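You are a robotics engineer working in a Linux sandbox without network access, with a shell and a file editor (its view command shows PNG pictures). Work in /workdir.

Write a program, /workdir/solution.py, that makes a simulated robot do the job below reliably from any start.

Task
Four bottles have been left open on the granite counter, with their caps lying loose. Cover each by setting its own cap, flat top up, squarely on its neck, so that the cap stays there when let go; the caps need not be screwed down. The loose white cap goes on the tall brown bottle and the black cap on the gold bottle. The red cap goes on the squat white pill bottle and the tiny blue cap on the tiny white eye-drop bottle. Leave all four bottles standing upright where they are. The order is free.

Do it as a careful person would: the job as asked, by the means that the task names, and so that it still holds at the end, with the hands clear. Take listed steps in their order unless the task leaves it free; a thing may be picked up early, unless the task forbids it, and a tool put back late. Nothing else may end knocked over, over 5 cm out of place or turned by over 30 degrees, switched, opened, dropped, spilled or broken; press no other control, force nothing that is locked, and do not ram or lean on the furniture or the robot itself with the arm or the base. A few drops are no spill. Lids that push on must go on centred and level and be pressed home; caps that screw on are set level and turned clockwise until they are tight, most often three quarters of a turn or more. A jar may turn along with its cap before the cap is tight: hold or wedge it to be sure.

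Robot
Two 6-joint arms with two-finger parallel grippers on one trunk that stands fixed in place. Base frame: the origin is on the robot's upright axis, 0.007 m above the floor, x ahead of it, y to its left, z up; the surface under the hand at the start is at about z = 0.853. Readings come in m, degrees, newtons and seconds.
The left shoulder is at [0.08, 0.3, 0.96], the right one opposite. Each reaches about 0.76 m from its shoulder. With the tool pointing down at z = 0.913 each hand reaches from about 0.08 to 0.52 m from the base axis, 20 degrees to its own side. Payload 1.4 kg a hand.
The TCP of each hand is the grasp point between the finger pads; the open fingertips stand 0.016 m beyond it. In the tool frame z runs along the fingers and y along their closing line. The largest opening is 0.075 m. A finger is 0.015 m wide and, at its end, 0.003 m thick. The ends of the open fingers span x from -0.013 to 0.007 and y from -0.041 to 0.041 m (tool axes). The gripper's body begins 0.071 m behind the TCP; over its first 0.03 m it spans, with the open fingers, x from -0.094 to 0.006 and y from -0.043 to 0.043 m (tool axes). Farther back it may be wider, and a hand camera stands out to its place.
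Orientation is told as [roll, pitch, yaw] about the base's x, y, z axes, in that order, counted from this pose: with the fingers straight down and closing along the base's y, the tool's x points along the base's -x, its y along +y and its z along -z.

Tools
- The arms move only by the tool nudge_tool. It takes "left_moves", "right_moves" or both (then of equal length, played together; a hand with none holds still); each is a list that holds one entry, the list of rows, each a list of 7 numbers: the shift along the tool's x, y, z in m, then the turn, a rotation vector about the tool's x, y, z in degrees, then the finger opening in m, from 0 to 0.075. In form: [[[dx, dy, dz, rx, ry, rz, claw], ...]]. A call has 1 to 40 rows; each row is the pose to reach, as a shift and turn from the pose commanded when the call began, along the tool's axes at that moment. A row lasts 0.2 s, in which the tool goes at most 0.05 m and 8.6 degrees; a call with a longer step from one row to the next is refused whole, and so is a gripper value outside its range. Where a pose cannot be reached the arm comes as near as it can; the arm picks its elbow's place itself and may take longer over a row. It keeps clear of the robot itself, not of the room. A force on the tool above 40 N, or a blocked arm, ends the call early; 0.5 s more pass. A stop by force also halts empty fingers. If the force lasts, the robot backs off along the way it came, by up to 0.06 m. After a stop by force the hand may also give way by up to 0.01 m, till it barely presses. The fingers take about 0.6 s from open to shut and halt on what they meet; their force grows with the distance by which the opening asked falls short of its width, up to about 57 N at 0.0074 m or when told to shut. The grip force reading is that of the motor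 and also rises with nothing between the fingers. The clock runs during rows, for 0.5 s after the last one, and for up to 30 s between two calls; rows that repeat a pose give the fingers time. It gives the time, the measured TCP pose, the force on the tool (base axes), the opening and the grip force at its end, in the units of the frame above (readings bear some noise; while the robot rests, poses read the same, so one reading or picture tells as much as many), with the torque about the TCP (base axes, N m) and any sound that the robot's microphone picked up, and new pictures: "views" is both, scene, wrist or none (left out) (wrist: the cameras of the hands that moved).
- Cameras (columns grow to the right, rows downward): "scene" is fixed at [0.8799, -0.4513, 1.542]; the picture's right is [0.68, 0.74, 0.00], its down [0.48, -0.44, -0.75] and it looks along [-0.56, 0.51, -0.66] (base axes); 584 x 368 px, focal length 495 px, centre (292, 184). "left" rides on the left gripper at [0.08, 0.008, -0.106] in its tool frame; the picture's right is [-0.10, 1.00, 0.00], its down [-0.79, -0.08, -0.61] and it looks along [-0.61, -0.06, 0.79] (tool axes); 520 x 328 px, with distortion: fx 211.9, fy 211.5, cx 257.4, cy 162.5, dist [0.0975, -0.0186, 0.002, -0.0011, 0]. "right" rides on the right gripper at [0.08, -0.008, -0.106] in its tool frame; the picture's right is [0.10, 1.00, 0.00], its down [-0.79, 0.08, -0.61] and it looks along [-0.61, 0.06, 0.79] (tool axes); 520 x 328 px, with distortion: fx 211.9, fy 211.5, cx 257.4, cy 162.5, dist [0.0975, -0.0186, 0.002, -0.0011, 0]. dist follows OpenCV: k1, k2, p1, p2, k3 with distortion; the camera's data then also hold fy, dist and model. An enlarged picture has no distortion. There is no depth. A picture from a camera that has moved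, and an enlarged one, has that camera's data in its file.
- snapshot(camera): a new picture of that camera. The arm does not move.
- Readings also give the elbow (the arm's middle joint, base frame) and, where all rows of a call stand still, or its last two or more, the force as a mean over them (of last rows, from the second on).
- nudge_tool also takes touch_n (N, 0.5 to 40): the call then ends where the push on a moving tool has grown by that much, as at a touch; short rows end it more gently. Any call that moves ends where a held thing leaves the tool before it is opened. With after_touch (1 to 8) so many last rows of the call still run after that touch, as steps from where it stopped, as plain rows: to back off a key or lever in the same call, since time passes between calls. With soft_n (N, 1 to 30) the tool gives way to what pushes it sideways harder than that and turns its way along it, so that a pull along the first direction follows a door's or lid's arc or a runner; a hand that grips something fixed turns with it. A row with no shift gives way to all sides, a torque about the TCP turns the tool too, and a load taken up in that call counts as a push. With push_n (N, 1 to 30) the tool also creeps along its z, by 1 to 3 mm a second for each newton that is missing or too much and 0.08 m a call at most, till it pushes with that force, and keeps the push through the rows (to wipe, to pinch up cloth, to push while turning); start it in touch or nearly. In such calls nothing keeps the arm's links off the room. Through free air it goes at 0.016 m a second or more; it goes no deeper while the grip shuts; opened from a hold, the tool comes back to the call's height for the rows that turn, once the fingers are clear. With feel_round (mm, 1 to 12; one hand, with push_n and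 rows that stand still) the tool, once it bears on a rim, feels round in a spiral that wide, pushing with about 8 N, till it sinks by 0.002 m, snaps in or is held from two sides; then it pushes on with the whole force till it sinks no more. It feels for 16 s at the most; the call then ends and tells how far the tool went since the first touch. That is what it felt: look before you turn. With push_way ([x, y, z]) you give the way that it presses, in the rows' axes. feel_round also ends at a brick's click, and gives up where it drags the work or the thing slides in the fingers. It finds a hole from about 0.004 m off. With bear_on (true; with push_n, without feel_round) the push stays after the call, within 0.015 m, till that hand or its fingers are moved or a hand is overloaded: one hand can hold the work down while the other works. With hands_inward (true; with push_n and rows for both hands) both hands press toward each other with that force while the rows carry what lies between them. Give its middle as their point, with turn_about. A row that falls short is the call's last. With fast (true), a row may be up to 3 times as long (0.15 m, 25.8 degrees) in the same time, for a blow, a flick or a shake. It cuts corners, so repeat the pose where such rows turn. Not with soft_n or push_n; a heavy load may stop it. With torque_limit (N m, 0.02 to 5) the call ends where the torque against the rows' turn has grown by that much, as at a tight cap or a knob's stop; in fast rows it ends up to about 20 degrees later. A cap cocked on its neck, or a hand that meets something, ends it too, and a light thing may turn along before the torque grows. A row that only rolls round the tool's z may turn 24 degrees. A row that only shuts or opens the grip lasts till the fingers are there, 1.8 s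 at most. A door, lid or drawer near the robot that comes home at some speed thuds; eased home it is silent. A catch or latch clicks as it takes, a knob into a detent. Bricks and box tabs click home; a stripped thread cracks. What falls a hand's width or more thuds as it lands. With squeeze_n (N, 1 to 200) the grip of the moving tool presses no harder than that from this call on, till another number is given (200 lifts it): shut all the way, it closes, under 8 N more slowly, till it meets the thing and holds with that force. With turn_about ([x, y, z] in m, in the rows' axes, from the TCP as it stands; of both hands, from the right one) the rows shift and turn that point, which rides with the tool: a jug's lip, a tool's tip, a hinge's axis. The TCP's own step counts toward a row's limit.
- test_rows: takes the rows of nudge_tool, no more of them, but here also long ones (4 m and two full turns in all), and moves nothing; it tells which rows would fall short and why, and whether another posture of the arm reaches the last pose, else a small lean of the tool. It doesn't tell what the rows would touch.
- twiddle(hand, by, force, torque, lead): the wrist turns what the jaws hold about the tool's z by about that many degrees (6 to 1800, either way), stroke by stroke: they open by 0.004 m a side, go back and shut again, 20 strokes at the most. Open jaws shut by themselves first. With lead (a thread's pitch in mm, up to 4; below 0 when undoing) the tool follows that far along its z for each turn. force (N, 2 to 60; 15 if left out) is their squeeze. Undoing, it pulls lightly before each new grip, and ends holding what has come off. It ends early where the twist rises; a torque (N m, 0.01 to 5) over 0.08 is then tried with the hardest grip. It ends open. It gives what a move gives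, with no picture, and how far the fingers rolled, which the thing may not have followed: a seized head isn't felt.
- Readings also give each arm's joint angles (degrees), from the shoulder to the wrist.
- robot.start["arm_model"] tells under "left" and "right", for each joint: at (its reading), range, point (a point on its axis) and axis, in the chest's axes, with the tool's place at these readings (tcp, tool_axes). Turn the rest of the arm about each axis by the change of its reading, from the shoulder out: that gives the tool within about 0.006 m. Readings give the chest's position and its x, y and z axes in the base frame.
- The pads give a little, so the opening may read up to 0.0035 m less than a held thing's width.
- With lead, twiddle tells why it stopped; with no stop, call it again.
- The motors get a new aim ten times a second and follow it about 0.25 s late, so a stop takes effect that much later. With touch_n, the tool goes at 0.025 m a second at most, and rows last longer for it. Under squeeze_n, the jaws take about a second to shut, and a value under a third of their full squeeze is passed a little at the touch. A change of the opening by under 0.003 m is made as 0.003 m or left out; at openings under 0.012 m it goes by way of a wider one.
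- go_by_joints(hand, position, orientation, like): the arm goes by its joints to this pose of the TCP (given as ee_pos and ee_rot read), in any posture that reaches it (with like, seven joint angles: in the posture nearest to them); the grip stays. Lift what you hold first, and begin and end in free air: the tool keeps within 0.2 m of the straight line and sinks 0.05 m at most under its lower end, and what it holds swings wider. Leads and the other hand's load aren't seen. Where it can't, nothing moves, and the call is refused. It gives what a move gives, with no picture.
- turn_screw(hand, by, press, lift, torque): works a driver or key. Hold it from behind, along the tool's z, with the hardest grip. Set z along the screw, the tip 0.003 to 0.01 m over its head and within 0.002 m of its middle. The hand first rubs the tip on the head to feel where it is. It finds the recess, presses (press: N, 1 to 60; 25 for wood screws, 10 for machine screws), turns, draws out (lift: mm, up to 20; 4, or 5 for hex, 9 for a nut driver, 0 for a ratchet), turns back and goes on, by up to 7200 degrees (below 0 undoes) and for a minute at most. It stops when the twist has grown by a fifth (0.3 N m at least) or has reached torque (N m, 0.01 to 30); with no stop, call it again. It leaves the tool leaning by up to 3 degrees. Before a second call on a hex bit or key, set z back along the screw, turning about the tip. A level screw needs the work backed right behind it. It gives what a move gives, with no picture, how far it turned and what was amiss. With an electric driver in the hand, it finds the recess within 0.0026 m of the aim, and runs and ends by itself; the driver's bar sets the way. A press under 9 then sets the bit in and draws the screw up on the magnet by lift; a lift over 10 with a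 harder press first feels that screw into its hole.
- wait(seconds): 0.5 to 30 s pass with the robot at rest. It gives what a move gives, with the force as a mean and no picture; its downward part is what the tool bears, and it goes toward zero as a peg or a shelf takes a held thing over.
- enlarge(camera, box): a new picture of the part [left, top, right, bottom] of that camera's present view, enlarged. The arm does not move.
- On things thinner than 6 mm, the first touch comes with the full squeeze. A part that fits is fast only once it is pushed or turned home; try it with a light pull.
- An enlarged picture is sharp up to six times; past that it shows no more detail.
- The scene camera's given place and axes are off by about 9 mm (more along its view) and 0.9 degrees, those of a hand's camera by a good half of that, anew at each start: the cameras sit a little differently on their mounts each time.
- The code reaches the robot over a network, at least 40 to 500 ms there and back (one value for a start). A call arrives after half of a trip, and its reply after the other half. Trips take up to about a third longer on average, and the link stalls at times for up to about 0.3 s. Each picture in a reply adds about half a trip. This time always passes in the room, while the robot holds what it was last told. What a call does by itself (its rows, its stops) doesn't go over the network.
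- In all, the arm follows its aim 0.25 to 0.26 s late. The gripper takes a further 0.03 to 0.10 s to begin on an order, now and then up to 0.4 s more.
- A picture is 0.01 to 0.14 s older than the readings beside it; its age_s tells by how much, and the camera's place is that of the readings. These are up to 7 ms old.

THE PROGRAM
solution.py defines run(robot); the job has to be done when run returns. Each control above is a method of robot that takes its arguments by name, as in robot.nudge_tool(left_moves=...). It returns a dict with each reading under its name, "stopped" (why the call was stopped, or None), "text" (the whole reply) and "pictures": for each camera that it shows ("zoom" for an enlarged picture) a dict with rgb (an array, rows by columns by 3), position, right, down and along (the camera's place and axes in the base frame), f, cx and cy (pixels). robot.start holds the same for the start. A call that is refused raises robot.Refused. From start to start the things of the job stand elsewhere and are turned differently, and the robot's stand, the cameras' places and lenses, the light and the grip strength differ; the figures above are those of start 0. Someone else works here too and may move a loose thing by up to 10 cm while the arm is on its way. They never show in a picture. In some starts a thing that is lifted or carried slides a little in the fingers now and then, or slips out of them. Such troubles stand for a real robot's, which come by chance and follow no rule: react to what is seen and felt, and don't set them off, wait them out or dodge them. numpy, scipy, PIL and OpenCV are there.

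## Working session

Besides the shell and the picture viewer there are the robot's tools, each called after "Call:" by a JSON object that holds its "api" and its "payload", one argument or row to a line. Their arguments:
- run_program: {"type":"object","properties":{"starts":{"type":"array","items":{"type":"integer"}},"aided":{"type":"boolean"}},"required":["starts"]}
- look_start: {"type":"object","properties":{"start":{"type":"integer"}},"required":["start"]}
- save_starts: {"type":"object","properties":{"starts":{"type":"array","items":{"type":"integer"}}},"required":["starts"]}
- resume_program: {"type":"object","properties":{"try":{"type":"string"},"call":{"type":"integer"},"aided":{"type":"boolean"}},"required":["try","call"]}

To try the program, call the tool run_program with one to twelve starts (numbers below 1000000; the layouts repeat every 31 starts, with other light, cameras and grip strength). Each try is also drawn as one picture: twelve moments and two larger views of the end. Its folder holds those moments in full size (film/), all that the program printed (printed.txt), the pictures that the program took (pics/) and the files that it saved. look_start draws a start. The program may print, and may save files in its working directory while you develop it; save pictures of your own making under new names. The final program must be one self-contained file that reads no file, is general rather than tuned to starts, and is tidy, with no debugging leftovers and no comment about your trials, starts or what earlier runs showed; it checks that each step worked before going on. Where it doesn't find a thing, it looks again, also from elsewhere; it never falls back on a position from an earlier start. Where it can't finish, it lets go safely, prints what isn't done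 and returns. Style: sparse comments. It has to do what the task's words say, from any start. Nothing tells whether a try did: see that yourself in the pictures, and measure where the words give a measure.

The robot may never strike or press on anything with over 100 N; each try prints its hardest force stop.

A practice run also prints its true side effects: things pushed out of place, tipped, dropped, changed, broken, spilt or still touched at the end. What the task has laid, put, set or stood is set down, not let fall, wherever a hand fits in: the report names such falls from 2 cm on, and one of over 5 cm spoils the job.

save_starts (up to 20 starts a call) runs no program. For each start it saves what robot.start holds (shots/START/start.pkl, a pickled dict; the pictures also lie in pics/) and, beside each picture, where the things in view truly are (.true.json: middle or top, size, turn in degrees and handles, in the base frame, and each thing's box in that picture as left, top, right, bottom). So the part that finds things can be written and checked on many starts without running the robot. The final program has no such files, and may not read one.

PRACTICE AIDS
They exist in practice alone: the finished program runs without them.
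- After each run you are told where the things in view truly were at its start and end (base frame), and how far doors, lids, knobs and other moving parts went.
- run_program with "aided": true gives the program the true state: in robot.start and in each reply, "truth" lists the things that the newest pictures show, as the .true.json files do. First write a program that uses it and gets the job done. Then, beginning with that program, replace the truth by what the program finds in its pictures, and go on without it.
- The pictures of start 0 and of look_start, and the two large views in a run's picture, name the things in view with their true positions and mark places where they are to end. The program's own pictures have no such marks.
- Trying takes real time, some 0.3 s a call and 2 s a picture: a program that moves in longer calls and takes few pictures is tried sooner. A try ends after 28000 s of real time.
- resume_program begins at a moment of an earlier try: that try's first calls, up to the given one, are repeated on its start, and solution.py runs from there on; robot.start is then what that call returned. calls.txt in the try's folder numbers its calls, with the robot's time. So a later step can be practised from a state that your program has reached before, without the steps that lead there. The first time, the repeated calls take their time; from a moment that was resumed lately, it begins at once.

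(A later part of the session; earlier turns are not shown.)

```bash
cd /workdir; cat solution.py; ls dev dev/src runs; wc -l dev/src/*; cat dev/src/10_head.py dev/src/20_shapes.py dev/src/30_vision.py
```

```text
import sys; sys.path.insert(0,'/workdir/dev')
from rec import *
def run(robot): main(robot,sol.run)
dev:
__pycache__
a.png
an1.py
an2.py
base.py
build.sh
cal1.py
cal2.py
cal3.py
cal4.py
joint_test.py
joint_test2.py
lay.py
level_test.py
logged.py
m0.png
m1.png
m2.png
m3.png
mont.py
plan_test.py
reach.py
rec.py
seeds.pkl
sol.py
src
t1.py
t2.py
tools.py
tr.sh
v1.py
v2.py
wseeds.pkl

dev/src:
10_head.py
20_shapes.py
30_vision.py
35_search.py
37_marks.py
40_arm.py
50_hand.py
60_world.py
70_plan.py
80_job.py

runs:
003_start0
004_start0
005_start0
006_start36
006_start5
007_start1
007_start10
007_start14
007_start16
007_start19
007_start21
007_start27
007_start3
007_start35
007_start38
007_start6
007_start8
008_start0
008_start5
009_start5
010_start0
010_start1
010_start19
010_start3
010_start8
010_start9
011_start0
012_start9
013_start9
014_start9
015_start1
015_start11
015_start12
015_start13
015_start19
015_start2
015_start4
015_start7
   55 dev/src/10_head.py
  146 dev/src/20_shapes.py
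  139 dev/src/30_vision.py
  115 dev/src/35_search.py
   55 dev/src/37_marks.py
  131 dev/src/40_arm.py
  217 dev/src/50_hand.py
  120 dev/src/60_world.py
  132 dev/src/70_plan.py
  293 dev/src/80_job.py
 1403 total
"""Set four loose caps on their bottles, lining each one up with its neck by sight."""
import itertools

import cv2
import numpy as np
from scipy.linalg import block_diag
from scipy.spatial import ConvexHull
from scipy.spatial.transform import Rotation

MM = 0.001
UP = np.array([0.0, 0.0, 1.0])
COUNTER_Z = 0.858
WORK_AREA = np.array([[0.34, -0.50], [0.84, 0.56]])
CAP_HEIGHT = 16 * MM
SEAT_DEPTH = 10 * MM
SAFE_Z = COUNTER_Z + 0.21
WIDE_OPEN = 0.075
SQUEEZE = 30
HOPELESS = 100
REGRASP = 30
PLAIN = 0.78
PAD_POINT = MM * np.array([2, 0, 11])
TIP_CORNER = MM * np.array([5, 0, 16])
ROOMY = 45 * MM
DEAD_BAND = 10 * MM
RUN_UP = np.array([1.0, -3.3, -2.8, 2.2, -1.5, 1.5])
FINGER_END = MM * np.array([(-17, -1.7, -25), (-15, -1.7, -4), (-1, -1.7, 0), (0, -0.5, 0),
                            (0, 1, 0), (0, 1.5, -1), (0, 5.3, -25), (0, 9, -33)])


def unit(v):
    return v / np.maximum(np.linalg.norm(v, axis=-1, keepdims=True), 1e-12)


def length(v):
    return np.linalg.norm(v, axis=-1)


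def spin(vector):
    return Rotation.from_rotvec(vector).as_matrix()


def turn_onto(a, b):
    axis = np.cross(a, b)
    return spin(unit(axis) * np.arctan2(length(axis), a @ b))


def degrees_between(a, b):
    return np.degrees(np.arctan2(length(np.cross(a, b)), a @ b))


def ramp(x, low, high):
    return np.clip((x - low) / (high - low), 0, 1)


# ---------------------------------------------------------------- shapes

class Shape:
    """A body of revolution. A row is: radius and height (mm), how plainly a crease shows
    there, how exact the outline is, and the colour of the band up to the next row."""

    def __init__(self, name, rows, focus, span):
        self.name = name
        self.r, self.h = np.array([row[:2] for row in rows]).T * MM
        self.crease, self.trust = np.array([row[2:4] for row in rows]).T
        self.colours = [row[4] for row in rows]
        self.normals = unit(np.c_[-np.diff(self.h), np.diff(self.r)])
        self.radius, self.low, self.high = self.r.max(), self.h.min(), self.h.max()
        self.focus, self.span = focus * MM, span * MM
        outer = slice(np.flatnonzero(self.h == self.high)[-1], np.argmin(self.h) + 1)
        self.wall = (self.h[outer] - 1e-8 * np.arange(len(self.h))[outer])[::-1], self.r[outer][::-1]


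def cap_shape(name, r, colour):
    return Shape(name, [
        (0, 16, 0, 0, None), (r - 1.5, 16, 0, 1, None), (r - 0.45, 15.55, 0.3, 1, None),
        (r, 14.5, 0, 1, colour), (r, 0.4, 0, 1, None), (r - 0.4, 0, 0.5, 1, None),
        (r - 2, 0, 0.5, 0.3, None), (r - 2, 14, 0, 0, None)], focus=8, span=r + 2)


def bottle_shape(name, neck, collar, body, shoulder, height, colour, collar_colour):
    return Shape(name, [
        (neck - 2, -16, 0, 0, None), (neck - 2, 0, 0.8, 0.4, None), (neck - 0.3, 0, 0.3, 1, None),
        (neck, -0.3, 0, 1, colour), (neck, -15.7, 1, 1, collar_colour),
        (collar - 0.7, -15.7, 0, 1, None), (collar, -16.4, 0, 1, collar_colour),
        (collar, -17.4, 0, 1, None), (collar - 0.4, -17.8, 0, 1, None), (neck, -17.8, 1, 0.1, colour),
        (body, -shoulder, 0, 0.15, None), (body, 2 - height, 0, 0.15, None),
        (body - 2, -height, 0, 0.1, None), (0, -height, 0, 0, None)], focus=-14, span=body + 6)


class Thing:
    """A shape with a pose. A cap's origin is its opening, a bottle's is its mouth."""

    def __init__(self, shape, origin, axis=UP, support=0.0):
        self.shape, self.origin, self.axis = shape, np.array(origin, float), unit(axis)
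        self.support = support

    @property
    def middle(self):
        return self.origin + self.shape.focus * self.axis

    def moved(self, shift, turn=np.eye(3), about=np.zeros(3)):
        return Thing(self.shape, about + turn @ (self.origin - about) + shift, turn @ self.axis,
                     self.support)

    def rim(self):
        angle = np.linspace(0, 2 * np.pi, 12, False)
        ring = self.shape.radius * np.c_[np.cos(angle), np.sin(angle), 0 * angle]
        return self.origin + ring @ turn_onto(UP, self.axis).T

    def hides(self, points, eye):
        shape = self.shape
        way = unit(eye - points)
        rel = points - self.origin
        flat, flat_way = (v - np.outer(v @ self.axis, self.axis) for v in (rel, way))
        speed = np.maximum(length(flat_way), 0.2)
        nearest = -(flat * flat_way).sum(1) / speed ** 2
        first = np.maximum(nearest - shape.radius / speed, 0.3 * MM)
        last = np.maximum(nearest + shape.radius / speed, first)
        t = first[:, None] + (last - first)[:, None] * np.linspace(0, 1, 30) ** 2
        h = (rel @ self.axis)[:, None] + t * (way @ self.axis)[:, None]
        r = length(flat[:, None] + t[..., None] * flat_way[:, None])
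        within = (h > shape.low + 0.05 * MM) & (h < shape.high - 0.05 * MM)
        return (within & (r < np.interp(h, *shape.wall) - 0.2 * MM)).any(1)

    def facing(self, eye):
        rel = eye - self.origin
        rise = rel @ self.axis
        flat = rel - rise * self.axis
        front = unit(flat)
        return np.array([front, np.cross(self.axis, front)]), length(flat), rise

    def outline(self, eye, step, others=()):
        """Edge points seen from the eye, with their tangents, plainness and exactness."""
        s = self.shape
        basis, away, rise = self.facing(eye)
        lean = s.normals[:, 0] * away
        level = s.normals[:, 1] * (rise - s.h[:-1]) - s.normals[:, 0] * s.r[:-1]
        parts = []
        for i in range(1, len(s.r) - 1):
            angle = np.linspace(0, 2 * np.pi, max(12, int(2 * np.pi * s.r[i] / step)), False)
            before, after = (lean[k] * np.cos(angle) + level[k] > 0 for k in (i - 1, i))
            convex = np.linalg.det(s.normals[i - 1:i + 1]) < 0
            plain = np.where(before & after, s.crease[i], (before ^ after) & convex)
            out = np.c_[np.cos(angle), np.sin(angle)][plain > 0] @ basis
            plain = plain[plain > 0]
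            parts.append((s.r[i] * out + s.h[i] * self.axis, np.cross(self.axis, out), plain,
                          plain * s.trust[i]))
            if lean[i] > abs(level[i]):
                cos = -level[i] / lean[i]
                for sin in np.sqrt(1 - cos ** 2) * np.array([1, -1]):
                    out = np.array([cos, sin]) @ basis
                    a, b = (s.r[k] * out + s.h[k] * self.axis for k in (i, i + 1))
                    n = int(length(np.cross(b - a, unit(eye - self.origin))) / step + 0.5)
                    t = (np.arange(n)[:, None] + 0.5) / max(n, 1)
                    parts.append((a + t * (b - a), np.tile(unit(b - a), (n, 1)), np.ones(n),
                                  np.full(n, s.trust[i])))
        points, tangents, plain, exact = (np.concatenate(x) for x in zip(*parts))
        points = points + self.origin
        seen = in_sight(points, eye, [self, *others])
        return points[seen], tangents[seen], plain[seen], exact[seen]

    def patches(self, eye, others=()):
        """Surface points seen from the eye, by colour."""
        s = self.shape
        basis = self.facing(eye)[0]
        angle = np.linspace(-1.2, 1.2, 9)
        out = np.c_[np.cos(angle), np.sin(angle)] @ basis
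        found = {}
        for i, colour in enumerate(s.colours):
            for t in (0.3, 0.7) if colour else ():
                r, h = (v[i] + t * (v[i + 1] - v[i]) for v in (s.r, s.h))
                found.setdefault(colour, []).append(self.origin + r * out + h * self.axis)
        for colour, points in found.items():
            points = np.concatenate(points)
            seen = in_sight(points, eye, [self, *others])
            if seen.any():
                yield colour, points[seen]


def in_sight(points, eye, screens):
    seen = np.ones(len(points), bool)
    for screen in screens:
        seen &= ~screen.hides(points, eye)
    return seen


PAIRS = [
    (cap_shape("white cap", 20.0, "white"),
     bottle_shape("brown bottle", 17.0, 20.0, 32.4, 41.5, 148, "brown", "white")),
    (cap_shape("black cap", 18.0, "black"),
     bottle_shape("gold bottle", 15.0, 17.85, 28.0, 38, 103, "gold", "black")),
    (cap_shape("red cap", 14.5, "red"),
     bottle_shape("pill bottle", 11.5, 14.3, 21.1, 33, 73, "white", "red")),
    (cap_shape("blue cap", 10.0, "blue"),
     bottle_shape("eye-drop bottle", 7.05, 9.83, 13.2, 27.3, 58, "white", "blue")),
]
CAPS, BOTTLES = map(list, zip(*PAIRS))
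BOTTLE_OF = dict(PAIRS)


# ---------------------------------------------------------------- vision

class View:
    """An undistorted picture with its camera."""

    def __init__(self, rgb, eye, axes, f, centre):
        self.rgb = np.asarray(rgb, np.float32)
        self.eye, self.axes, self.f = np.array(eye, float), np.array(axes, float), f
        self.centre = np.array(centre, float)
        self.size = np.array(self.rgb.shape[1::-1])
        self.cache = {}

    @classmethod
    def of(cls, picture):
        axes = [picture[key] for key in ("right", "down", "along")]
        return cls(picture["rgb"], picture["position"], axes, picture["f"],
                   (picture["cx"] - 0.5, picture["cy"] - 0.5))

    def anchored(self, seen, known):
        """The same picture, with the camera moved so that what it has seen is at its known pose."""
        turn = turn_onto(seen.axis, known.axis)
        eye = known.origin + turn @ (self.eye - seen.origin)
        return View(self.rgb, eye, self.axes @ turn.T, self.f, self.centre)

    def depth(self, points):
        return np.maximum((points - self.eye) @ self.axes[2], 1e-3)

    def project(self, points):
        flat = (points - self.eye) @ self.axes[:2].T
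        return self.centre + self.f * flat / self.depth(points)[..., None]

    def point_at(self, pixel, depth):
        return self.eye + depth * np.append((pixel - self.centre) / self.f, 1) @ self.axes

    def shows(self, pixels, margin=0):
        return np.all((pixels >= margin) & (pixels <= self.size - 1 - margin), axis=-1)

    def normals(self, points, tangents):
        along = unit(self.project(points + 1e-4 * tangents) - self.project(points))
        return along @ np.array([[0, 1], [-1, 0]])

    def halved(self):
        if "half" not in self.cache:
            width, height = self.size // 2
            rgb = cv2.resize(self.rgb[:2 * height, :2 * width], (width, height),
                             interpolation=cv2.INTER_AREA)
            self.cache["half"] = View(rgb, self.eye, self.axes, self.f / 2, self.centre / 2 - 0.25)
        return self.cache["half"]

    def pyramid(self, thing):
        """This picture and halvings of it, coarsest first, down to where the thing is small."""
        levels = [self]
        while thing.shape.r[4] * levels[0].f / self.depth(thing.origin) > 44 and len(levels) < 4:
            levels.insert(0, levels[0].halved())
        return levels

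    def sample(self, pixels, image=None):
        pixels = pixels.astype(np.float32)
        return cv2.remap(self.rgb if image is None else image, pixels[..., 0], pixels[..., 1],
                         cv2.INTER_LINEAR, borderMode=cv2.BORDER_REPLICATE)

    def nearest_edges(self, pixels, normals, reach):
        """Signed distance along each normal to the plainest step in colour, and its contrast."""
        steps = np.arange(-2 * reach - 6, 2 * reach + 7) / 2
        line = pixels[:, None] + steps[:, None] * normals[:, None]
        along = (normals @ np.array([[0, 1], [-1, 0]]))[:, None]
        strip = np.mean([self.sample(line + k * along) for k in range(-2, 3)], axis=0)
        strip, steps, n = np.log(strip + 50), steps[5:-5], len(steps)
        contrast = length(sum(w * (strip[:, 5 + k:n - 5 + k] - strip[:, 5 - k:n - 5 - k])
                              for k, w in enumerate((0.3, 0.3, 0.2, 0.13, 0.07), 1)))
        peaks = contrast[:, 1:-1] >= np.maximum(contrast[:, :-2], contrast[:, 2:])
        best = 1 + np.argmax((contrast * np.exp(-0.8 * (steps / reach) ** 2))[:, 1:-1] * peaks, 1)
        a, b, c = (contrast[np.arange(len(best)), best + k] for k in (-1, 0, 1))
        peak = b >= np.maximum(a, c)
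        return steps[best] + 0.25 * peak * (c - a) / np.maximum(2 * b - a - c, 1e-6), b * peak


def edge_field(rgb):
    """Edge directions as doubled angles, with a strength that saturates."""
    smooth = cv2.GaussianBlur(np.log(rgb + 50), (0, 0), 0.6)
    gx, gy = cv2.Sobel(smooth, -1, 1, 0) / 8, cv2.Sobel(smooth, -1, 0, 1) / 8
    field = np.dstack([(gx ** 2 - gy ** 2).sum(2), (2 * gx * gy).sum(2)])
    return field / ((gx ** 2 + gy ** 2).sum(2) + 0.035 ** 2)[..., None]


def edge_match(view, thing, others):
    """The shares of the thing's outline that the picture bears out, and that are in sight at all."""
    view = view.pyramid(thing)[:2][-1]
    if "edges" not in view.cache:
        view.cache["edges"] = edge_field(view.rgb)
    points, tangents, _, exact = thing.outline(view.eye, 3 * view.depth(thing.origin) / view.f)
    pixels = view.project(points)
    weights = exact ** 2 / (exact @ exact) * (view.shows(pixels, 2) & in_sight(points, view.eye, others))
    x, y = view.normals(points, tangents).T
    field = view.sample(pixels[None], view.cache["edges"])[0]
    return weights @ ((x ** 2 - y ** 2) * field[:, 0] + 2 * x * y * field[:, 1]), weights.sum()


def edge_terms(view, thing, others, reach):
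    """For each point of an outline: how a shift and turn move it, how far the nearest edge lies
    from it (pixels), how sure that is, and how exact the outline is there."""
    points, tangents, _, exact = thing.outline(view.eye, 4 * view.depth(thing.origin) / view.f, others)
    shown = view.shows(view.project(points), 4)
    if shown.sum() < 12:
        return np.zeros((0, 9))
    points, exact = points[shown], exact[shown]
    pixels, normals = view.project(points), view.normals(points, tangents[shown])
    miss, contrast = view.nearest_edges(pixels, normals, reach)
    sure = exact ** 2 * contrast ** 2 / (contrast ** 2 + 0.15 ** 2)
    outward = ((pixels - view.centre) * normals).sum(1)
    pull = view.f * normals @ view.axes[:2] - np.outer(outward, view.axes[2])
    pull /= view.depth(points)[:, None]
    return np.c_[pull, np.cross(points - thing.origin, pull), miss, sure, exact]


def fit(views, thing, guess, sway, slack, others, reaches):
    """Pull an outline onto edges within reach (pixels). The axis is held to the guess's within
    about sway degrees, and the distance from the first camera within about slack. A view may show
    the thing a little nearer or farther than it is, so this also gives it as each view shows it."""
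    sights = unit(thing.origin - np.array([view.eye for view in views]))
    prior = np.diag([0.1 ** -2] * 3 + [np.radians(sway) ** -2] * 3 + [(2 * MM) ** -2] * len(views))
    prior[:3, :3] += np.outer(sights[0], sights[0]) / slack ** 2
    farther, shown = np.zeros(len(views)), [thing] * len(views)
    for reach in reaches:
        terms = [edge_terms(view, image, others, reach) for view, image in zip(views, shown)]
        shrink = block_diag(*(part[:, :3] @ sight[:, None] for part, sight in zip(terms, sights)))
        terms = np.concatenate(terms)
        jacobian, (miss, sure, exact) = np.c_[terms[:, :6], shrink], terms[:, 6:].T
        back = np.r_[guess.origin - thing.origin, np.cross(thing.axis, guess.axis), -farther]
        change = 0 * back
        for width in reach * np.array([0.7, 0.5, 0.4, 0.4]):
            weight = sure / (1 + exact * ((miss - jacobian @ change) / width) ** 2) ** 2
            change = np.linalg.solve((jacobian.T * weight) @ jacobian + prior,
                                     jacobian.T @ (weight * miss) + prior @ back)
        thing, farther = thing.moved(change[:3], spin(change[3:6]), thing.origin), farther + change[6:]
        shown = [thing.moved(shift) for shift in farther[:, None] * sights]
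    return thing, shown
```

```bash
cd /workdir; cat dev/src/35_search.py dev/src/37_marks.py dev/src/40_arm.py
```

```text
def likeness(rgb, colour):
    red, green, blue = np.moveaxis(np.log(rgb + 6), -1, 0)
    warm, yellow = red - green, green - blue
    if colour == "red":
        return ramp(warm - yellow, 0.25, 0.6)
    if colour == "blue":
        return ramp(blue - red, 0.0, 0.25) * ramp(-yellow, 0.03, 0.18)
    if colour == "gold":
        return ramp(yellow - warm, 0.15, 0.4)
    if colour == "brown":
        return ramp(warm, 0.25, 0.42) * ramp(warm - yellow, -0.15, 0.05) * ramp(warm - yellow, 1.0, 0.7)
    if colour == "black":
        return ramp(rgb.max(-1), 120, 55) * ramp(np.ptp(rgb, axis=-1), 60, 35)
    return ramp(rgb[..., 1], 20, 60) * ramp(abs(warm - 0.1), 0.3, 0.15) * ramp(abs(yellow - 0.15), 0.45, 0.2)


def support(views, shown, others):
    """How well the pictures bear out a thing's outline and the worst of its colours, up to 1."""
    marks = {}
    for view, thing in zip(views, shown):
        for colour, points in thing.patches(view.eye, others):
            pixels = view.project(points)
            marks.setdefault(colour, []).extend(likeness(view.sample(pixels[None])[0], colour)[view.shows(pixels)])
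    colours = min((np.mean(mark or 0) for mark in marks.values()), default=0)
    borne, seen = np.sum([edge_match(view, thing, others) for view, thing in zip(views, shown)], axis=0)
    return ramp(colours, 0.15, 0.5) * borne / max(seen, 0.45)


def search(view, guesses, radius, others=()):
    """Slide each guess over the picture by up to radius (m); give the matches, best first."""
    first = guesses[0]
    per_metre = view.f / view.depth(first.origin)
    zoom = min(1.0, 17 / (per_metre * first.shape.r[4]))
    slide = int(min(radius * per_metre, view.size[0]) * zoom) + 1
    half = slide + int(2.2 * first.shape.span * per_metre * zoom) + 3
    corner = view.project(first.middle) * zoom - half
    blur = round(0.45 * np.sqrt(1 / zoom ** 2 - 1), 1)
    if blur not in view.cache:
        view.cache[blur] = cv2.GaussianBlur(view.rgb, (0, 0), blur) if blur else view.rgb
    warp = np.c_[zoom * np.eye(2), -corner]
    size = (2 * half + 1,) * 2
    crop = cv2.warpAffine(view.cache[blur], warp, size, borderMode=cv2.BORDER_REPLICATE)
    inside = cv2.warpAffine(np.ones(view.rgb.shape[:2], np.float32), warp, size)
    field = cv2.GaussianBlur(edge_field(crop), (0, 0), 0.5) * inside[..., None]
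    colours = {c: likeness(crop, c) * inside for c in set(first.shape.colours) if c}

    def windows(image, points):
        for x, y in np.round(view.project(points) * zoom - corner).astype(int):
            fits = slide <= min(x, y) and max(x, y) <= 2 * half - slide
            yield image[y - slide:y + slide + 1, x - slide:x + slide + 1] if fits else None

    found = []
    for guess in guesses:
        points, tangents, plain, exact = guess.outline(view.eye, 2.5 / (per_metre * zoom), others)
        x, y = view.normals(points, tangents).T
        weights = np.sqrt(plain * exact)
        doubled = (np.c_[x ** 2 - y ** 2, 2 * x * y] * weights[:, None]).astype(np.float32)
        score, total = np.zeros((2 * slide + 1,) * 2, np.float32), 1e-6
        for window, (a, b), weight in zip(windows(field, points), doubled, weights):
            if window is not None:
                score += a * window[..., 0] + b * window[..., 1]
                total += weight
        for colour, points in guess.patches(view.eye, others):
            seen = [w for w in windows(colours[colour], points) if w is not None]
            score *= 0.15 + 0.85 * sum(seen) / max(len(seen), 1)
        y, x = np.unravel_index(score.argmax(), score.shape)
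        pixel = view.project(guess.middle) + (np.array([x, y]) - slide) / zoom
        middle = view.point_at(pixel, view.depth(guess.middle))
        turn = turn_onto(guess.middle - view.eye, middle - view.eye)
        found.append(guess.moved(middle - guess.middle, turn, guess.middle))
        found[-1].support = float(score[y, x] / total)
    return sorted(found, key=lambda thing: -thing.support)


def variants(view, thing, stretch, sway):
    """The thing nearer and farther by up to a share stretch, and leaning by up to sway degrees."""
    hinges = thing.facing(view.eye)[0]
    leans = np.radians(np.linspace(-sway, sway, 3)) if sway > 3 else [0]
    steps = sorted(range(-round(stretch / 0.05), round(stretch / 0.05) + 1), key=abs)
    return [thing.moved((thing.origin - view.eye) * (1.05 ** k - 1), spin(np.array(lean) @ hinges),
                        thing.origin)
            for k in steps for lean in itertools.product(leans, leans)]


def crossing(rays, near):
    """The point closest to rays that are each given by two points."""
    across = [np.cross(unit(end - start), np.eye(3)) for start, end in rays]
    misses = [matrix @ (end - near) for matrix, (_, end) in zip(across, rays)]
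    return near + np.linalg.lstsq(np.concatenate(across), np.concatenate(misses), rcond=0.1)[0]


def locate(views, guess, radius, sway, others, slack, need):
    """Find a thing within radius of a guess; None if nothing there has the support it needs."""
    pyramids = [view.pyramid(guess) for view in views]

    def refine(thing, level, reaches):
        pictures = [pyramid[:level + 1][-1] for pyramid in pyramids]
        thing, shown = fit(pictures, thing, guess, sway, slack, others, reaches)
        thing.support = support(views, shown, others)
        return thing

    found = {}
    for view in views:
        stretch = min(0.3, slack / length(guess.origin - view.eye))
        found[view] = search(view, variants(view, guess, stretch, sway), radius, others)[:6 // len(views)]
    seeds = sum(found.values(), [guess])
    for pair in itertools.combinations(views, 2):
        rays = [(view.eye, found[view][0].middle) for view in pair]
        seeds.append(guess.moved(crossing(rays, guess.middle) - guess.middle))
    best = max((refine(seed, 0, (3, 3, 2)) for seed in seeds), key=lambda thing: thing.support)
    for level in range(max(map(len, pyramids))):
        best = refine(best, level, (2, 2))
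    return best if best.support > need else None


def find_fingertip(view, tip):
    """The pixel where a dark finger ends, near where it should. All is in the tool's axes."""
    expected, per_mm = view.project(tip), MM * view.f / view.depth(tip)
    corners = view.project(tip + FINGER_END * (1, np.sign(tip[1]), 1)) - expected
    half = int(14 * per_mm)
    model = np.full((2 * half + 1,) * 2, 255, np.uint8)
    cv2.fillPoly(model, [np.round(16 * (corners + half)).astype(np.int32)], 0, cv2.LINE_AA, 4)

    def slopes(image):
        image = cv2.GaussianBlur(image.astype(np.float32), (0, 0), 1.2)
        return np.dstack([cv2.Sobel(image, -1, 1, 0), cv2.Sobel(image, -1, 0, 1)]) / 8

    wanted, seen = slopes(model), slopes(np.log(view.rgb.max(2) + 20))
    wanted /= 1 + length(np.indices(model.shape).T - half)[..., None] / (1.5 * per_mm)
    seen /= np.hypot(length(seen), 0.05)[..., None]
    score = sum(cv2.filter2D(seen[..., k], -1, wanted[..., k]) for k in (0, 1)) / length(wanted).sum()
    rows, columns = np.indices(score.shape)
    score[np.hypot(columns - expected[0], rows - expected[1]) > 22 * per_mm] = 0
    return np.array(np.unravel_index(score.argmax(), score.shape)[::-1], float), score.max()


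def find_camera(view, opening):
    """Where a hand camera must sit to see the fingertips as it does, and how well they show."""
    tips = np.array([(5 * MM, side * (opening / 2 + 2.1 * MM), 16 * MM) for side in (1, -1)])
    for _ in range(2):
        pixels, scores = zip(*(find_fingertip(view, tip) for tip in tips))
        seen = np.array([view.point_at(pixel, view.depth(tip)) for pixel, tip in zip(pixels, tips)])
        scale = length(tips[0] - tips[1]) / max(length(seen[0] - seen[1]), MM)
        view.eye = tips.mean(0) - np.clip(scale, 0.75, 1.25) * (seen.mean(0) - view.eye)
    return view.eye, min(scores)


def find_counter_edge(view, things):
    """A point on the counter's front edge and the way inward: the first long line before the things."""
    field = cv2.GaussianBlur(edge_field(view.rgb), (0, 0), 0.7)
    places = np.array([thing.origin for thing in things])
    middle = np.append(places[:, :2].mean(0), COUNTER_Z)
    lines = []
    for angle in np.radians(np.arange(-15, 15.1, 0.25)):
        inward, along = spin(angle * UP).T[:2]
        foremost = ((places - middle) @ inward).min()
        starts = middle + np.outer(np.arange(foremost - 0.2, foremost - 0.015, MM), inward)
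        points = starts[:, None] + np.outer(np.linspace(-0.35, 0.35, 140), along)
        pixels = view.project(points)
        x, y = np.moveaxis(view.normals(points, along), -1, 0)
        agree = (view.sample(pixels, field) * np.dstack([x ** 2 - y ** 2, 2 * x * y])).sum(2)
        shown = view.shows(pixels, 2)
        scores = (agree * shown).sum(1) / np.maximum(shown.sum(1), 70)
        lines += [(score, start, inward) for score, start in zip(scores, starts)]
    best = max(line[0] for line in lines)
    nearest = min(length(start - middle) for score, start, _ in lines if score >= 0.7 * best)
    return max((line for line in lines if length(line[1] - middle) < nearest + 4 * MM),
               key=lambda line: line[0])[1:]


# ---------------------------------------------------------------- arm geometry

class Pose:
    def __init__(self, place, axes):
        self.place, self.axes = np.array(place, float), np.array(axes, float)

    @classmethod
    def of(cls, place, angles):
        turn = Rotation.from_euler("xyz", angles, degrees=True).as_matrix()
        return cls(place, turn * (-1, 1, -1))

    @classmethod
    def tilted(cls, place, tilt, heading):
        return cls.of(place, (0, -tilt, heading))

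    def points(self, local):
        return self.place + local @ self.axes.T

    def carry(self, thing):
        return thing.moved(self.place, self.axes)

    def inverse(self):
        return Pose(-self.place @ self.axes, self.axes.T)

    def moved(self, shift, turn=np.eye(3)):
        return Pose(self.place + shift, turn @ self.axes)

    def twisted(self, twist):
        return self.moved(twist[:3], spin(twist[3:]))

    def twist_to(self, other):
        turn = Rotation.from_matrix(other.axes @ self.axes.T).as_rotvec()
        return np.r_[other.place - self.place, turn]

    def steps_to(self, other, stride, swing=5.0):
        twist = self.twist_to(other)
        count = 1 + int(max(length(twist[:3]) / stride, np.degrees(length(twist[3:])) / swing))
        return [self.twisted(twist * (k + 1) / count) for k in range(count)]


def arm_base(side):
    return np.array([0.06, 0.3 * side, 0.96])


def posture(side, pose):
    """The six joint angles for a tool pose, and how much farther the arm could stretch."""
    x, y, z = pose.points(np.array([-0.0435, 0, -0.1665])) - arm_base(side)
    yaw = np.arctan2(y, x)
    outward, across, upward = spin(-yaw * UP) @ pose.axes
    pitch = np.pi - np.arctan2(outward[2], -upward[2])
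    out, up = np.hypot(x, y) - 0.02 - 0.074 * np.sin(pitch), z - 0.074 * np.cos(pitch)
    upper, fore = 0.264, 0.2522
    bend = np.arccos(np.clip((out ** 2 + up ** 2 - upper ** 2 - fore ** 2) / (2 * upper * fore), -1, 1))
    shoulder = np.arctan2(out, up) - np.arctan2(fore * np.sin(bend), upper + fore * np.cos(bend))
    angles = (yaw, shoulder, bend, pitch - shoulder - bend, np.arcsin(across[2]), np.arctan2(*across[:2]))
    return np.degrees(angles), upper + fore - np.hypot(out, up)


def tool_pose(side, angles):
    yaw, shoulder, bend, wrist, swing, roll = np.radians(angles)
    pitches, links = np.cumsum([shoulder, bend, wrist]), np.array([0.264, 0.2522, 0.074])
    centre = spin(yaw * UP) @ (0.02 + links @ np.sin(pitches), 0, links @ np.cos(pitches))
    axes = Rotation.from_euler("ZYX", (yaw, pitches[2], -swing)).as_matrix() @ spin(roll * UP)
    return Pose(arm_base(side) + centre + axes @ (0.0435, 0, 0.1665), axes)


def bent(side, pose, change):
    """The pose after the joints have turned by so many degrees."""
    angles = posture(side, pose)[0]
    return pose.twisted(tool_pose(side, angles).twist_to(tool_pose(side, angles + change)))


def leeway(side, pose):
    """Degrees to the nearest joint limit; 5 mm of stretch count as one."""
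    (_, shoulder, bend, wrist, swing, roll), stretch = posture(side, pose)
    return min(stretch / (5 * MM), 60 + shoulder, 145 - bend, 88 - abs(wrist), 88 - abs(swing),
               118 - abs(roll))


def block(near, far, count):
    """Points through a tapering block. Each end is (z, x from, x to, y from, y to) in mm."""
    ends = np.linspace(near, far, count[2])
    return MM * np.array([(x, y, end[0]) for end in ends for x in np.linspace(*end[1:3], count[0])
                          for y in np.linspace(*end[3:], count[1])])


FINGER = np.r_[block((16, -8, 6, 0, 4), (-12, -30, 7, 0, 9), (3, 2, 4)),
               block((-24, -41, 7, 0, 16), (-60, -80, 7, 0, 35), (4, 3, 4))]
PALM = np.r_[block((-68, -94, 6, -55, 55), (-100, -94, 6, -55, 55), (5, 7, 3)),
             block((-120, -85, 0, -40, 40), (-200, -85, 0, -40, 40), (3, 5, 5)),
             block((-105, 15, 55, -8, 8), (-135, 15, 55, -8, 8), (3, 2, 2)),
             block((-98, 68, 100, -22, 22), (-130, 68, 100, -22, 22), (3, 4, 3))]


class Solid:
    """A convex part of a hand, which may hide things from a camera."""

    def __init__(self, corners):
        self.corners = corners
        self.planes = ConvexHull(corners).equations

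    def moved(self, shift, turn, about):
        return Solid(about + (self.corners - about) @ turn.T + shift)

    def hides(self, points, eye):
        here, there = (p @ self.planes[:, :3].T + self.planes[:, 3] for p in (points, eye))
        crossing = here / (here - there + 1e-12)
        enters = np.where(here > 0, np.where(there > 0, 2, crossing), 0).max(1)
        return enters < np.where(there > 0, crossing, 1).clip(max=1).min(1)


def hand_solids(pose, opening):
    finger = block((15.5, -5, 5.5, -0.8, 4), (-60, -75, 7, -0.8, 28), (2, 2, 2)) + (0, opening / 2, 0)
    palm = block((-55, -90, 6, -50, 50), (-200, -85, 0, -35, 35), (2, 2, 2))
    return [Solid(pose.points(part)) for part in (finger, finger * (1, -1, 1), palm)]


def past_corner(a, b):
    """Signed distance from the region where both a and b are negative."""
    return np.hypot(np.maximum(a, 0), np.maximum(b, 0)) + np.minimum(np.maximum(a, b), 0)


def gap_to(thing, points):
    shape, rel = thing.shape, points - thing.origin
    if thing.axis[2] < 0.9:
        centre = (shape.low + shape.high) / 2 * thing.axis
        return length(rel - centre).min() - np.hypot(shape.radius, (shape.high - shape.low) / 2)
    r, h = (np.r_[v, (v[1:] + v[:-1]) / 2] for v in (shape.r, shape.h))
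    return past_corner(length(rel[:, :2])[:, None] - r, rel[:, 2:] - h).min()
```

```bash
cd /workdir; cat dev/src/50_hand.py dev/src/60_world.py
```

```text
# ---------------------------------------------------------------- cameras and hands

class Trouble(Exception):
    """A step did not work out; the job goes on from a fresh look."""


class Camera:
    pose = Pose(np.zeros(3), np.eye(3))

    def __init__(self, robot, name):
        self.robot, self.name = robot, name
        picture = robot.start["pictures"][name]
        self.lens = View.of(picture)
        self.bulge = picture.get("dist", (0, 0))[:2]
        self.mount = self.pose.inverse().points(self.lens.eye)
        self.mount_axes = self.lens.axes @ self.pose.axes

    def placed(self, view, pose=None):
        pose = pose or self.pose
        view.eye, view.axes = pose.points(self.mount), self.mount_axes @ pose.axes.T
        return view

    @property
    def eye(self):
        return self.pose.points(self.mount)

    def pixel_of(self, point):
        lens = self.placed(self.lens)
        offset = lens.project(point) - lens.centre
        square = min(offset @ offset / lens.f ** 2, 2.0)
        return lens.centre + offset * (1 + self.bulge[0] * square + self.bulge[1] * square ** 2)

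    def covers(self, point):
        return self.eye[2] > COUNTER_Z + 10 * MM and self.lens.shows(self.pixel_of(point), 10)

    def shoot(self, pixel, zoom):
        size = self.lens.size / zoom
        corner = np.clip(pixel - size / 2, 0, self.lens.size - size)
        reply = self.robot.enlarge(camera=self.name, box=np.r_[corner, corner + size].round(2).tolist())
        return self.placed(View.of(reply["pictures"]["zoom"]))

    def close_up(self, point, radius):
        lens = self.placed(self.lens)
        zoom = lens.size[1] / 2 * lens.depth(point) / (radius * lens.f)
        return self.shoot(self.pixel_of(point), np.clip(zoom, 1, 6))

    def doubt_at(self, point):
        return 0.0

    def register(self, seen, known, error):
        return degrees_between(seen.middle - self.eye, known.middle - self.eye) < 0.7

    def level(self, sightings):
        """Correct the camera so that what it has seen stands upright on the counter; give that."""
        rows = [np.diag([1 / (15 * MM), np.degrees(1), np.degrees(1), 0])]
        for seen in sightings:
            x, y, z = seen.middle - self.eye
            rows.append(np.array([[1, y, -x, resting_height(seen) - seen.middle[2]]]) / (0.012 * z))
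            if seen.shape in BOTTLES:
                rows.append(np.array([[0, 1, 0, seen.axis[1]], [0, 0, -1, seen.axis[0]]]) / np.radians(1.5))
        rows = np.concatenate(rows)
        rise, roll, pitch = np.linalg.lstsq(rows[:, :3], rows[:, 3], rcond=None)[0]
        turn, eye = spin((roll, pitch, 0)), self.eye
        self.mount, self.mount_axes = eye + rise * UP, self.mount_axes @ turn.T
        return [seen.moved(rise * UP, turn, eye) for seen in sightings]

    def blinds(self):
        return []


class Hand(Camera):
    """An arm's tool. What its camera sees of known things corrects the pose that the motors read."""

    def __init__(self, robot, name, side):
        self.name, self.side = name, side
        self.shift, self.lean = np.zeros(3), np.eye(3)
        self.doubt = np.diag([20 * MM, 20 * MM, 10 * MM, *np.radians([4, 4, 4])]) ** 2
        self.note(robot.start)
        self.aim, self.opening = self.read, WIDE_OPEN
        self.load, self.lag = None, np.zeros(6)
        super().__init__(robot, name)

    def note(self, reply):
        self.read = Pose.of(reply[self.name + "_ee_pos"], reply[self.name + "_ee_rot"])
        self.width = reply[self.name + "_width"]
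        self.joints = posture(self.side, self.read)[0]

    @property
    def pose(self):
        return self.read.moved(self.shift, self.lean)

    def as_read(self, pose):
        return pose.moved(-self.shift, self.lean.T)

    def leeway(self, pose):
        return leeway(self.side, self.as_read(pose))

    def sway_at(self, point):
        return np.c_[np.eye(3), np.cross(point - self.pose.place, np.eye(3))]

    def doubt_at(self, point):
        sway = self.sway_at(point)
        return np.sqrt(np.linalg.eigvalsh(sway @ self.doubt @ sway.T)[-1])

    @property
    def cap(self):
        return self.pose.carry(self.load)

    def solids(self):
        return hand_solids(self.pose, self.width)

    def blinds(self):
        return self.solids() + ([self.cap] if self.load else [])

    def register(self, seen, known, error):
        """Correct the hand's pose by a thing of known place; False if the two can't agree."""
        self.doubt[:3, :3] += np.eye(3) * MM ** 2
        sight = seen.middle - self.eye
        sway = np.r_[self.sway_at(seen.middle), np.c_[np.zeros((3, 3)), np.cross(seen.axis, np.eye(3))]]
        miss = np.r_[known.middle - seen.middle, known.axis - seen.axis]
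        noise = np.diag([error] * 3 + [np.radians(4 if seen.shape in CAPS else 1.5)] * 3) ** 2
        noise[:3, :3] += np.outer(sight, sight) * (0.015 / seen.support ** 2) ** 2
        weight = np.linalg.inv(sway @ self.doubt @ sway.T + noise)
        if miss @ weight @ miss > 30:
            return False
        gain = self.doubt @ sway.T @ weight
        change = gain @ miss
        self.shift, self.lean = self.shift + change[:3], spin(change[3:]) @ self.lean
        self.doubt -= gain @ sway @ self.doubt
        return True

    def calibrate(self):
        places = []
        for opening in (0.06, 0.045, 0.03, 0.052, 0.038):
            self.grip(opening)
            view = self.close_up(self.pose.points(np.array([0, 0, 0.012])), 0.032)
            place, score = find_camera(self.placed(view, Camera.pose), self.width)
            if score > 0.5:
                places.append(place)
            if len(places) == 3:
                break
        if places:
            self.mount = np.median(places, axis=0)

    def play(self, aims, **options):
        """Command a row for each pose, given as the motors read it."""
        for first in range(0, len(aims), 40):
            batch, before = aims[first:first + 40], self.joints
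            twists = [self.aim.twist_to(aim).reshape(2, 3) @ self.aim.axes for aim in batch]
            rows = [np.r_[shift, np.degrees(turn), self.opening].tolist() for shift, turn in twists]
            reply = self.robot.nudge_tool(**{self.name + "_moves": [rows]}, **options)
            self.note(reply)
            turn = min(length(self.joints - before), 50)
            self.doubt += np.diag([(0.3 + 0.25 * turn) * MM] * 3 + [0.0008 * turn] * 3) ** 2
            astray = reply["stopped"] or "out of reach" in reply["text"] and leeway(self.side, batch[-1]) < 1
            self.aim = self.read if astray or length(batch[-1].place - self.read.place) > 25 * MM else batch[-1]
            if self.load and not self.spans(self.load.shape):
                lost, self.load = self.load, None
                raise Trouble(f"the {lost.shape.name} slipped out of the fingers")
            if reply["stopped"]:
                raise Trouble(f"the {self.name} arm was stopped: {reply['stopped']}")

    def spans(self, cap):
        return -5 * MM < self.width - 2 * cap.radius < 3 * MM

    def follow(self, poses, stride=0.025):
        aims = [self.aim]
        for pose in poses:
            aims += aims[-1].steps_to(self.as_read(pose), stride)
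        self.play(aims[1:] + aims[-1:])

    def settle(self, pose):
        """Come down to a pose with every joint turning its usual way, so that the arm lags as it
        did last time. Then ease off, so that friction holds the joints where they are."""
        goal = self.as_read(pose).twisted(self.lag)
        descent = [bent(self.side, goal, RUN_UP * share) for share in (1, 1, 0.8, 0.6, 0.4, 0.2, 0, 0, 0.2)]
        self.play(self.aim.steps_to(descent[0], 0.015) + descent)
        lag = self.read.twist_to(goal)
        self.lag = lag / max(1, length(lag[:3]) / (12 * MM))

    def dip(self, depth):
        """Lower the tool by the shoulder alone, while friction keeps the other joints still."""
        angle = np.degrees(depth / length((self.aim.place - arm_base(self.side))[:2]))
        self.play([bent(self.side, self.aim, angle * np.eye(6)[1])])

    def trim(self, miss):
        """Shift the held cap sideways by the wrist's joints, which move in the finest steps."""
        wrist, cap = np.eye(6)[3:5], self.load.origin
        effects = [self.lean @ (bent(self.side, self.read, one).points(cap) - self.read.points(cap))
                   for one in wrist]
        need = np.linalg.solve(np.transpose(effects)[:2], miss)
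        step = np.sign(need) * np.clip(0.7 * abs(need), 0.12, 0.4) * (abs(need) > 0.05)
        self.play([bent(self.side, self.aim, step @ wrist)])

    def creep(self, mouth, final_gap):
        """Lower the held cap in small steps, keeping it over the mouth while it is above it."""
        allowance = self.cap.origin[2] - mouth[2] - final_gap + DEAD_BAND
        for _ in range(60):
            *aside, gap = self.cap.origin - mouth
            if gap > 0.4 * MM and length(aside) > 0.25 * MM + 0.08 * gap:
                self.trim(-np.array(aside))
            elif gap > final_gap and allowance > 0:
                self.dip(2 * MM)
                allowance -= 2 * MM
            else:
                break

    def ease_up(self, height):
        for _ in range(12):
            if self.cap.origin[2] < height:
                self.dip(-3 * MM)

    def grip(self, opening, **options):
        self.opening = opening
        self.play([self.aim] * 3, **options)


# ---------------------------------------------------------------- the counter

def resting_height(thing):
    shape, upright = thing.shape, abs(thing.axis[2]) > 0.7
    return COUNTER_Z + (shape.focus - shape.low if upright else shape.radius)


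def resting(shape, middle, axis=UP, support=0.0):
    """The shape at rest on the counter, under or over the given point."""
    thing = Thing(shape, middle - shape.focus * axis, axis, support)
    return thing.moved((resting_height(thing) - middle[2]) * UP)


def sunk(cap, bottle, depth):
    *aside, gap = cap.origin - bottle.origin
    return length(aside) < 3 * MM and gap < -depth


def along_sight(eye, point, height):
    return eye + (point - eye) * (height - eye[2]) / (point[2] - eye[2])


class Counter:
    """What stands where, in the scene camera's frame."""

    def __init__(self):
        self.things = {}
        self.edge = np.array([0.4, 0, COUNTER_Z]), np.array([1.0, 0, 0])

    def others(self, *shapes):
        return [thing for shape, thing in self.things.items() if shape not in shapes]

    def inward(self, points):
        return (points - self.edge[0]) @ self.edge[1]

    def capped(self, cap):
        pair = [self.things.get(shape) for shape in (cap, BOTTLE_OF[cap])]
        return all(pair) and sunk(*pair, 0.7 * SEAT_DEPTH)

    def screens(self, eye, thing, radius=0.0):
        """The other things that may stand between the eye and this one."""
        line = np.linspace(thing.middle, eye, 60)
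        return [other for other in self.others(thing.shape)
                if gap_to(other, line) < thing.shape.span + radius]

    def exposed(self, eye, thing, blinds=()):
        """Whether most of a thing can be seen from the eye."""
        points, _, _, exact = thing.outline(eye, 4 * MM)
        seen = in_sight(points, eye, [*self.screens(eye, thing), *blinds])
        return np.average(seen, weights=exact ** 2) > 0.6

    def sight(self, camera, guess, radius):
        if not camera.covers(guess.origin):
            return None
        view = camera.close_up(guess.middle, 1.3 * guess.shape.span + radius)
        slack = max(radius, 0.04 * length(guess.middle - view.eye))
        screens = [*self.screens(view.eye, guess, radius), *camera.blinds()]
        return locate([view], guess, radius, 3, screens, slack, 0.45)

    def confirm(self, camera, known, error=3 * MM):
        """Whether the camera sees a thing about where it was. The camera takes its bearings from it."""
        if not self.exposed(camera.eye, known, camera.blinds()):
            return False
        seen = self.sight(camera, known, 10 * MM + 2.5 * camera.doubt_at(known.middle))
        return bool(seen) and camera.register(seen, known, error)

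    def grounded(self, camera, seen):
        """A thing's place, weighing its apparent size against the counter's height."""
        sight = seen.middle - camera.eye
        drop = resting_height(seen) - seen.middle[2]
        middle = seen.middle + sight * drop * sight[2] / (sight[2] ** 2 + 0.12 ** 2)
        return resting(seen.shape, middle, UP, seen.support)

    def enter(self, thing):
        self.things[thing.shape] = thing

    def candidates(self, view, shape):
        spacing = 0.13 * view.f
        height = resting(shape, np.zeros(3)).middle[2]
        grid = [(np.arange(n) + 0.5) * size / n for size in view.size for n in [np.ceil(size / spacing)]]
        for pixel in itertools.product(*grid):
            middle = along_sight(view.eye, view.point_at(np.array(pixel), 1), height)
            radius = 0.075 * view.depth(middle)
            if radius > 5 * MM and length(middle[:2] - np.clip(middle[:2], *WORK_AREA)) < radius:
                guess = resting(shape, middle)
                stretch = 0.05 * (unit(view.eye - middle)[2] < 0.65)
                yield search(view, variants(view, guess, stretch, 0), radius)[0]

    def scan(self, camera, shapes):
        """Look all over the counter; give what looks like each shape in turn, the likeliest first."""
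        views = [camera.shoot(camera.lens.size * corner, 1.7) for corner in np.ndindex(2, 2) if shapes]
        for shape in shapes:
            found = [thing for view in views for thing in self.candidates(view, shape)]
            taken, checks = self.others(shape), 0
            for thing in sorted(found, key=lambda thing: -thing.support):
                if thing.support < 0.12 or checks == 5 or shape in self.things:
                    break
                beyond = camera.eye + 1.2 * (thing.middle - camera.eye)
                if in_sight(beyond[None], camera.eye, taken)[0]:
                    taken.append(thing)
                    checks += 1
                    yield from filter(None, [self.sight(camera, thing, 10 * MM)])

    def clearance(self, pose, opening, load=None, ignore=()):
        """How far a hand at this pose keeps from the things and the counter."""
        finger = FINGER + (0, opening / 2, 0)
        parts = [PALM, finger, finger * (1, -1, 1)]
        if load:
            parts.append(load.rim())
        points = pose.points(np.concatenate(parts))
        palm = points[:len(PALM)]
        gap = past_corner(-self.inward(palm), palm[:, 2] - COUNTER_Z).min() + 10 * MM
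        for thing in self.others(*ignore):
            near = length(points[:, :2] - thing.origin[:2]) < thing.shape.radius + ROOMY
            near &= points[:, 2] < thing.origin[2] + CAP_HEIGHT + ROOMY
            if near.any():
                gap = min(gap, gap_to(thing, points[near]))
        return min(gap, ROOMY)
```

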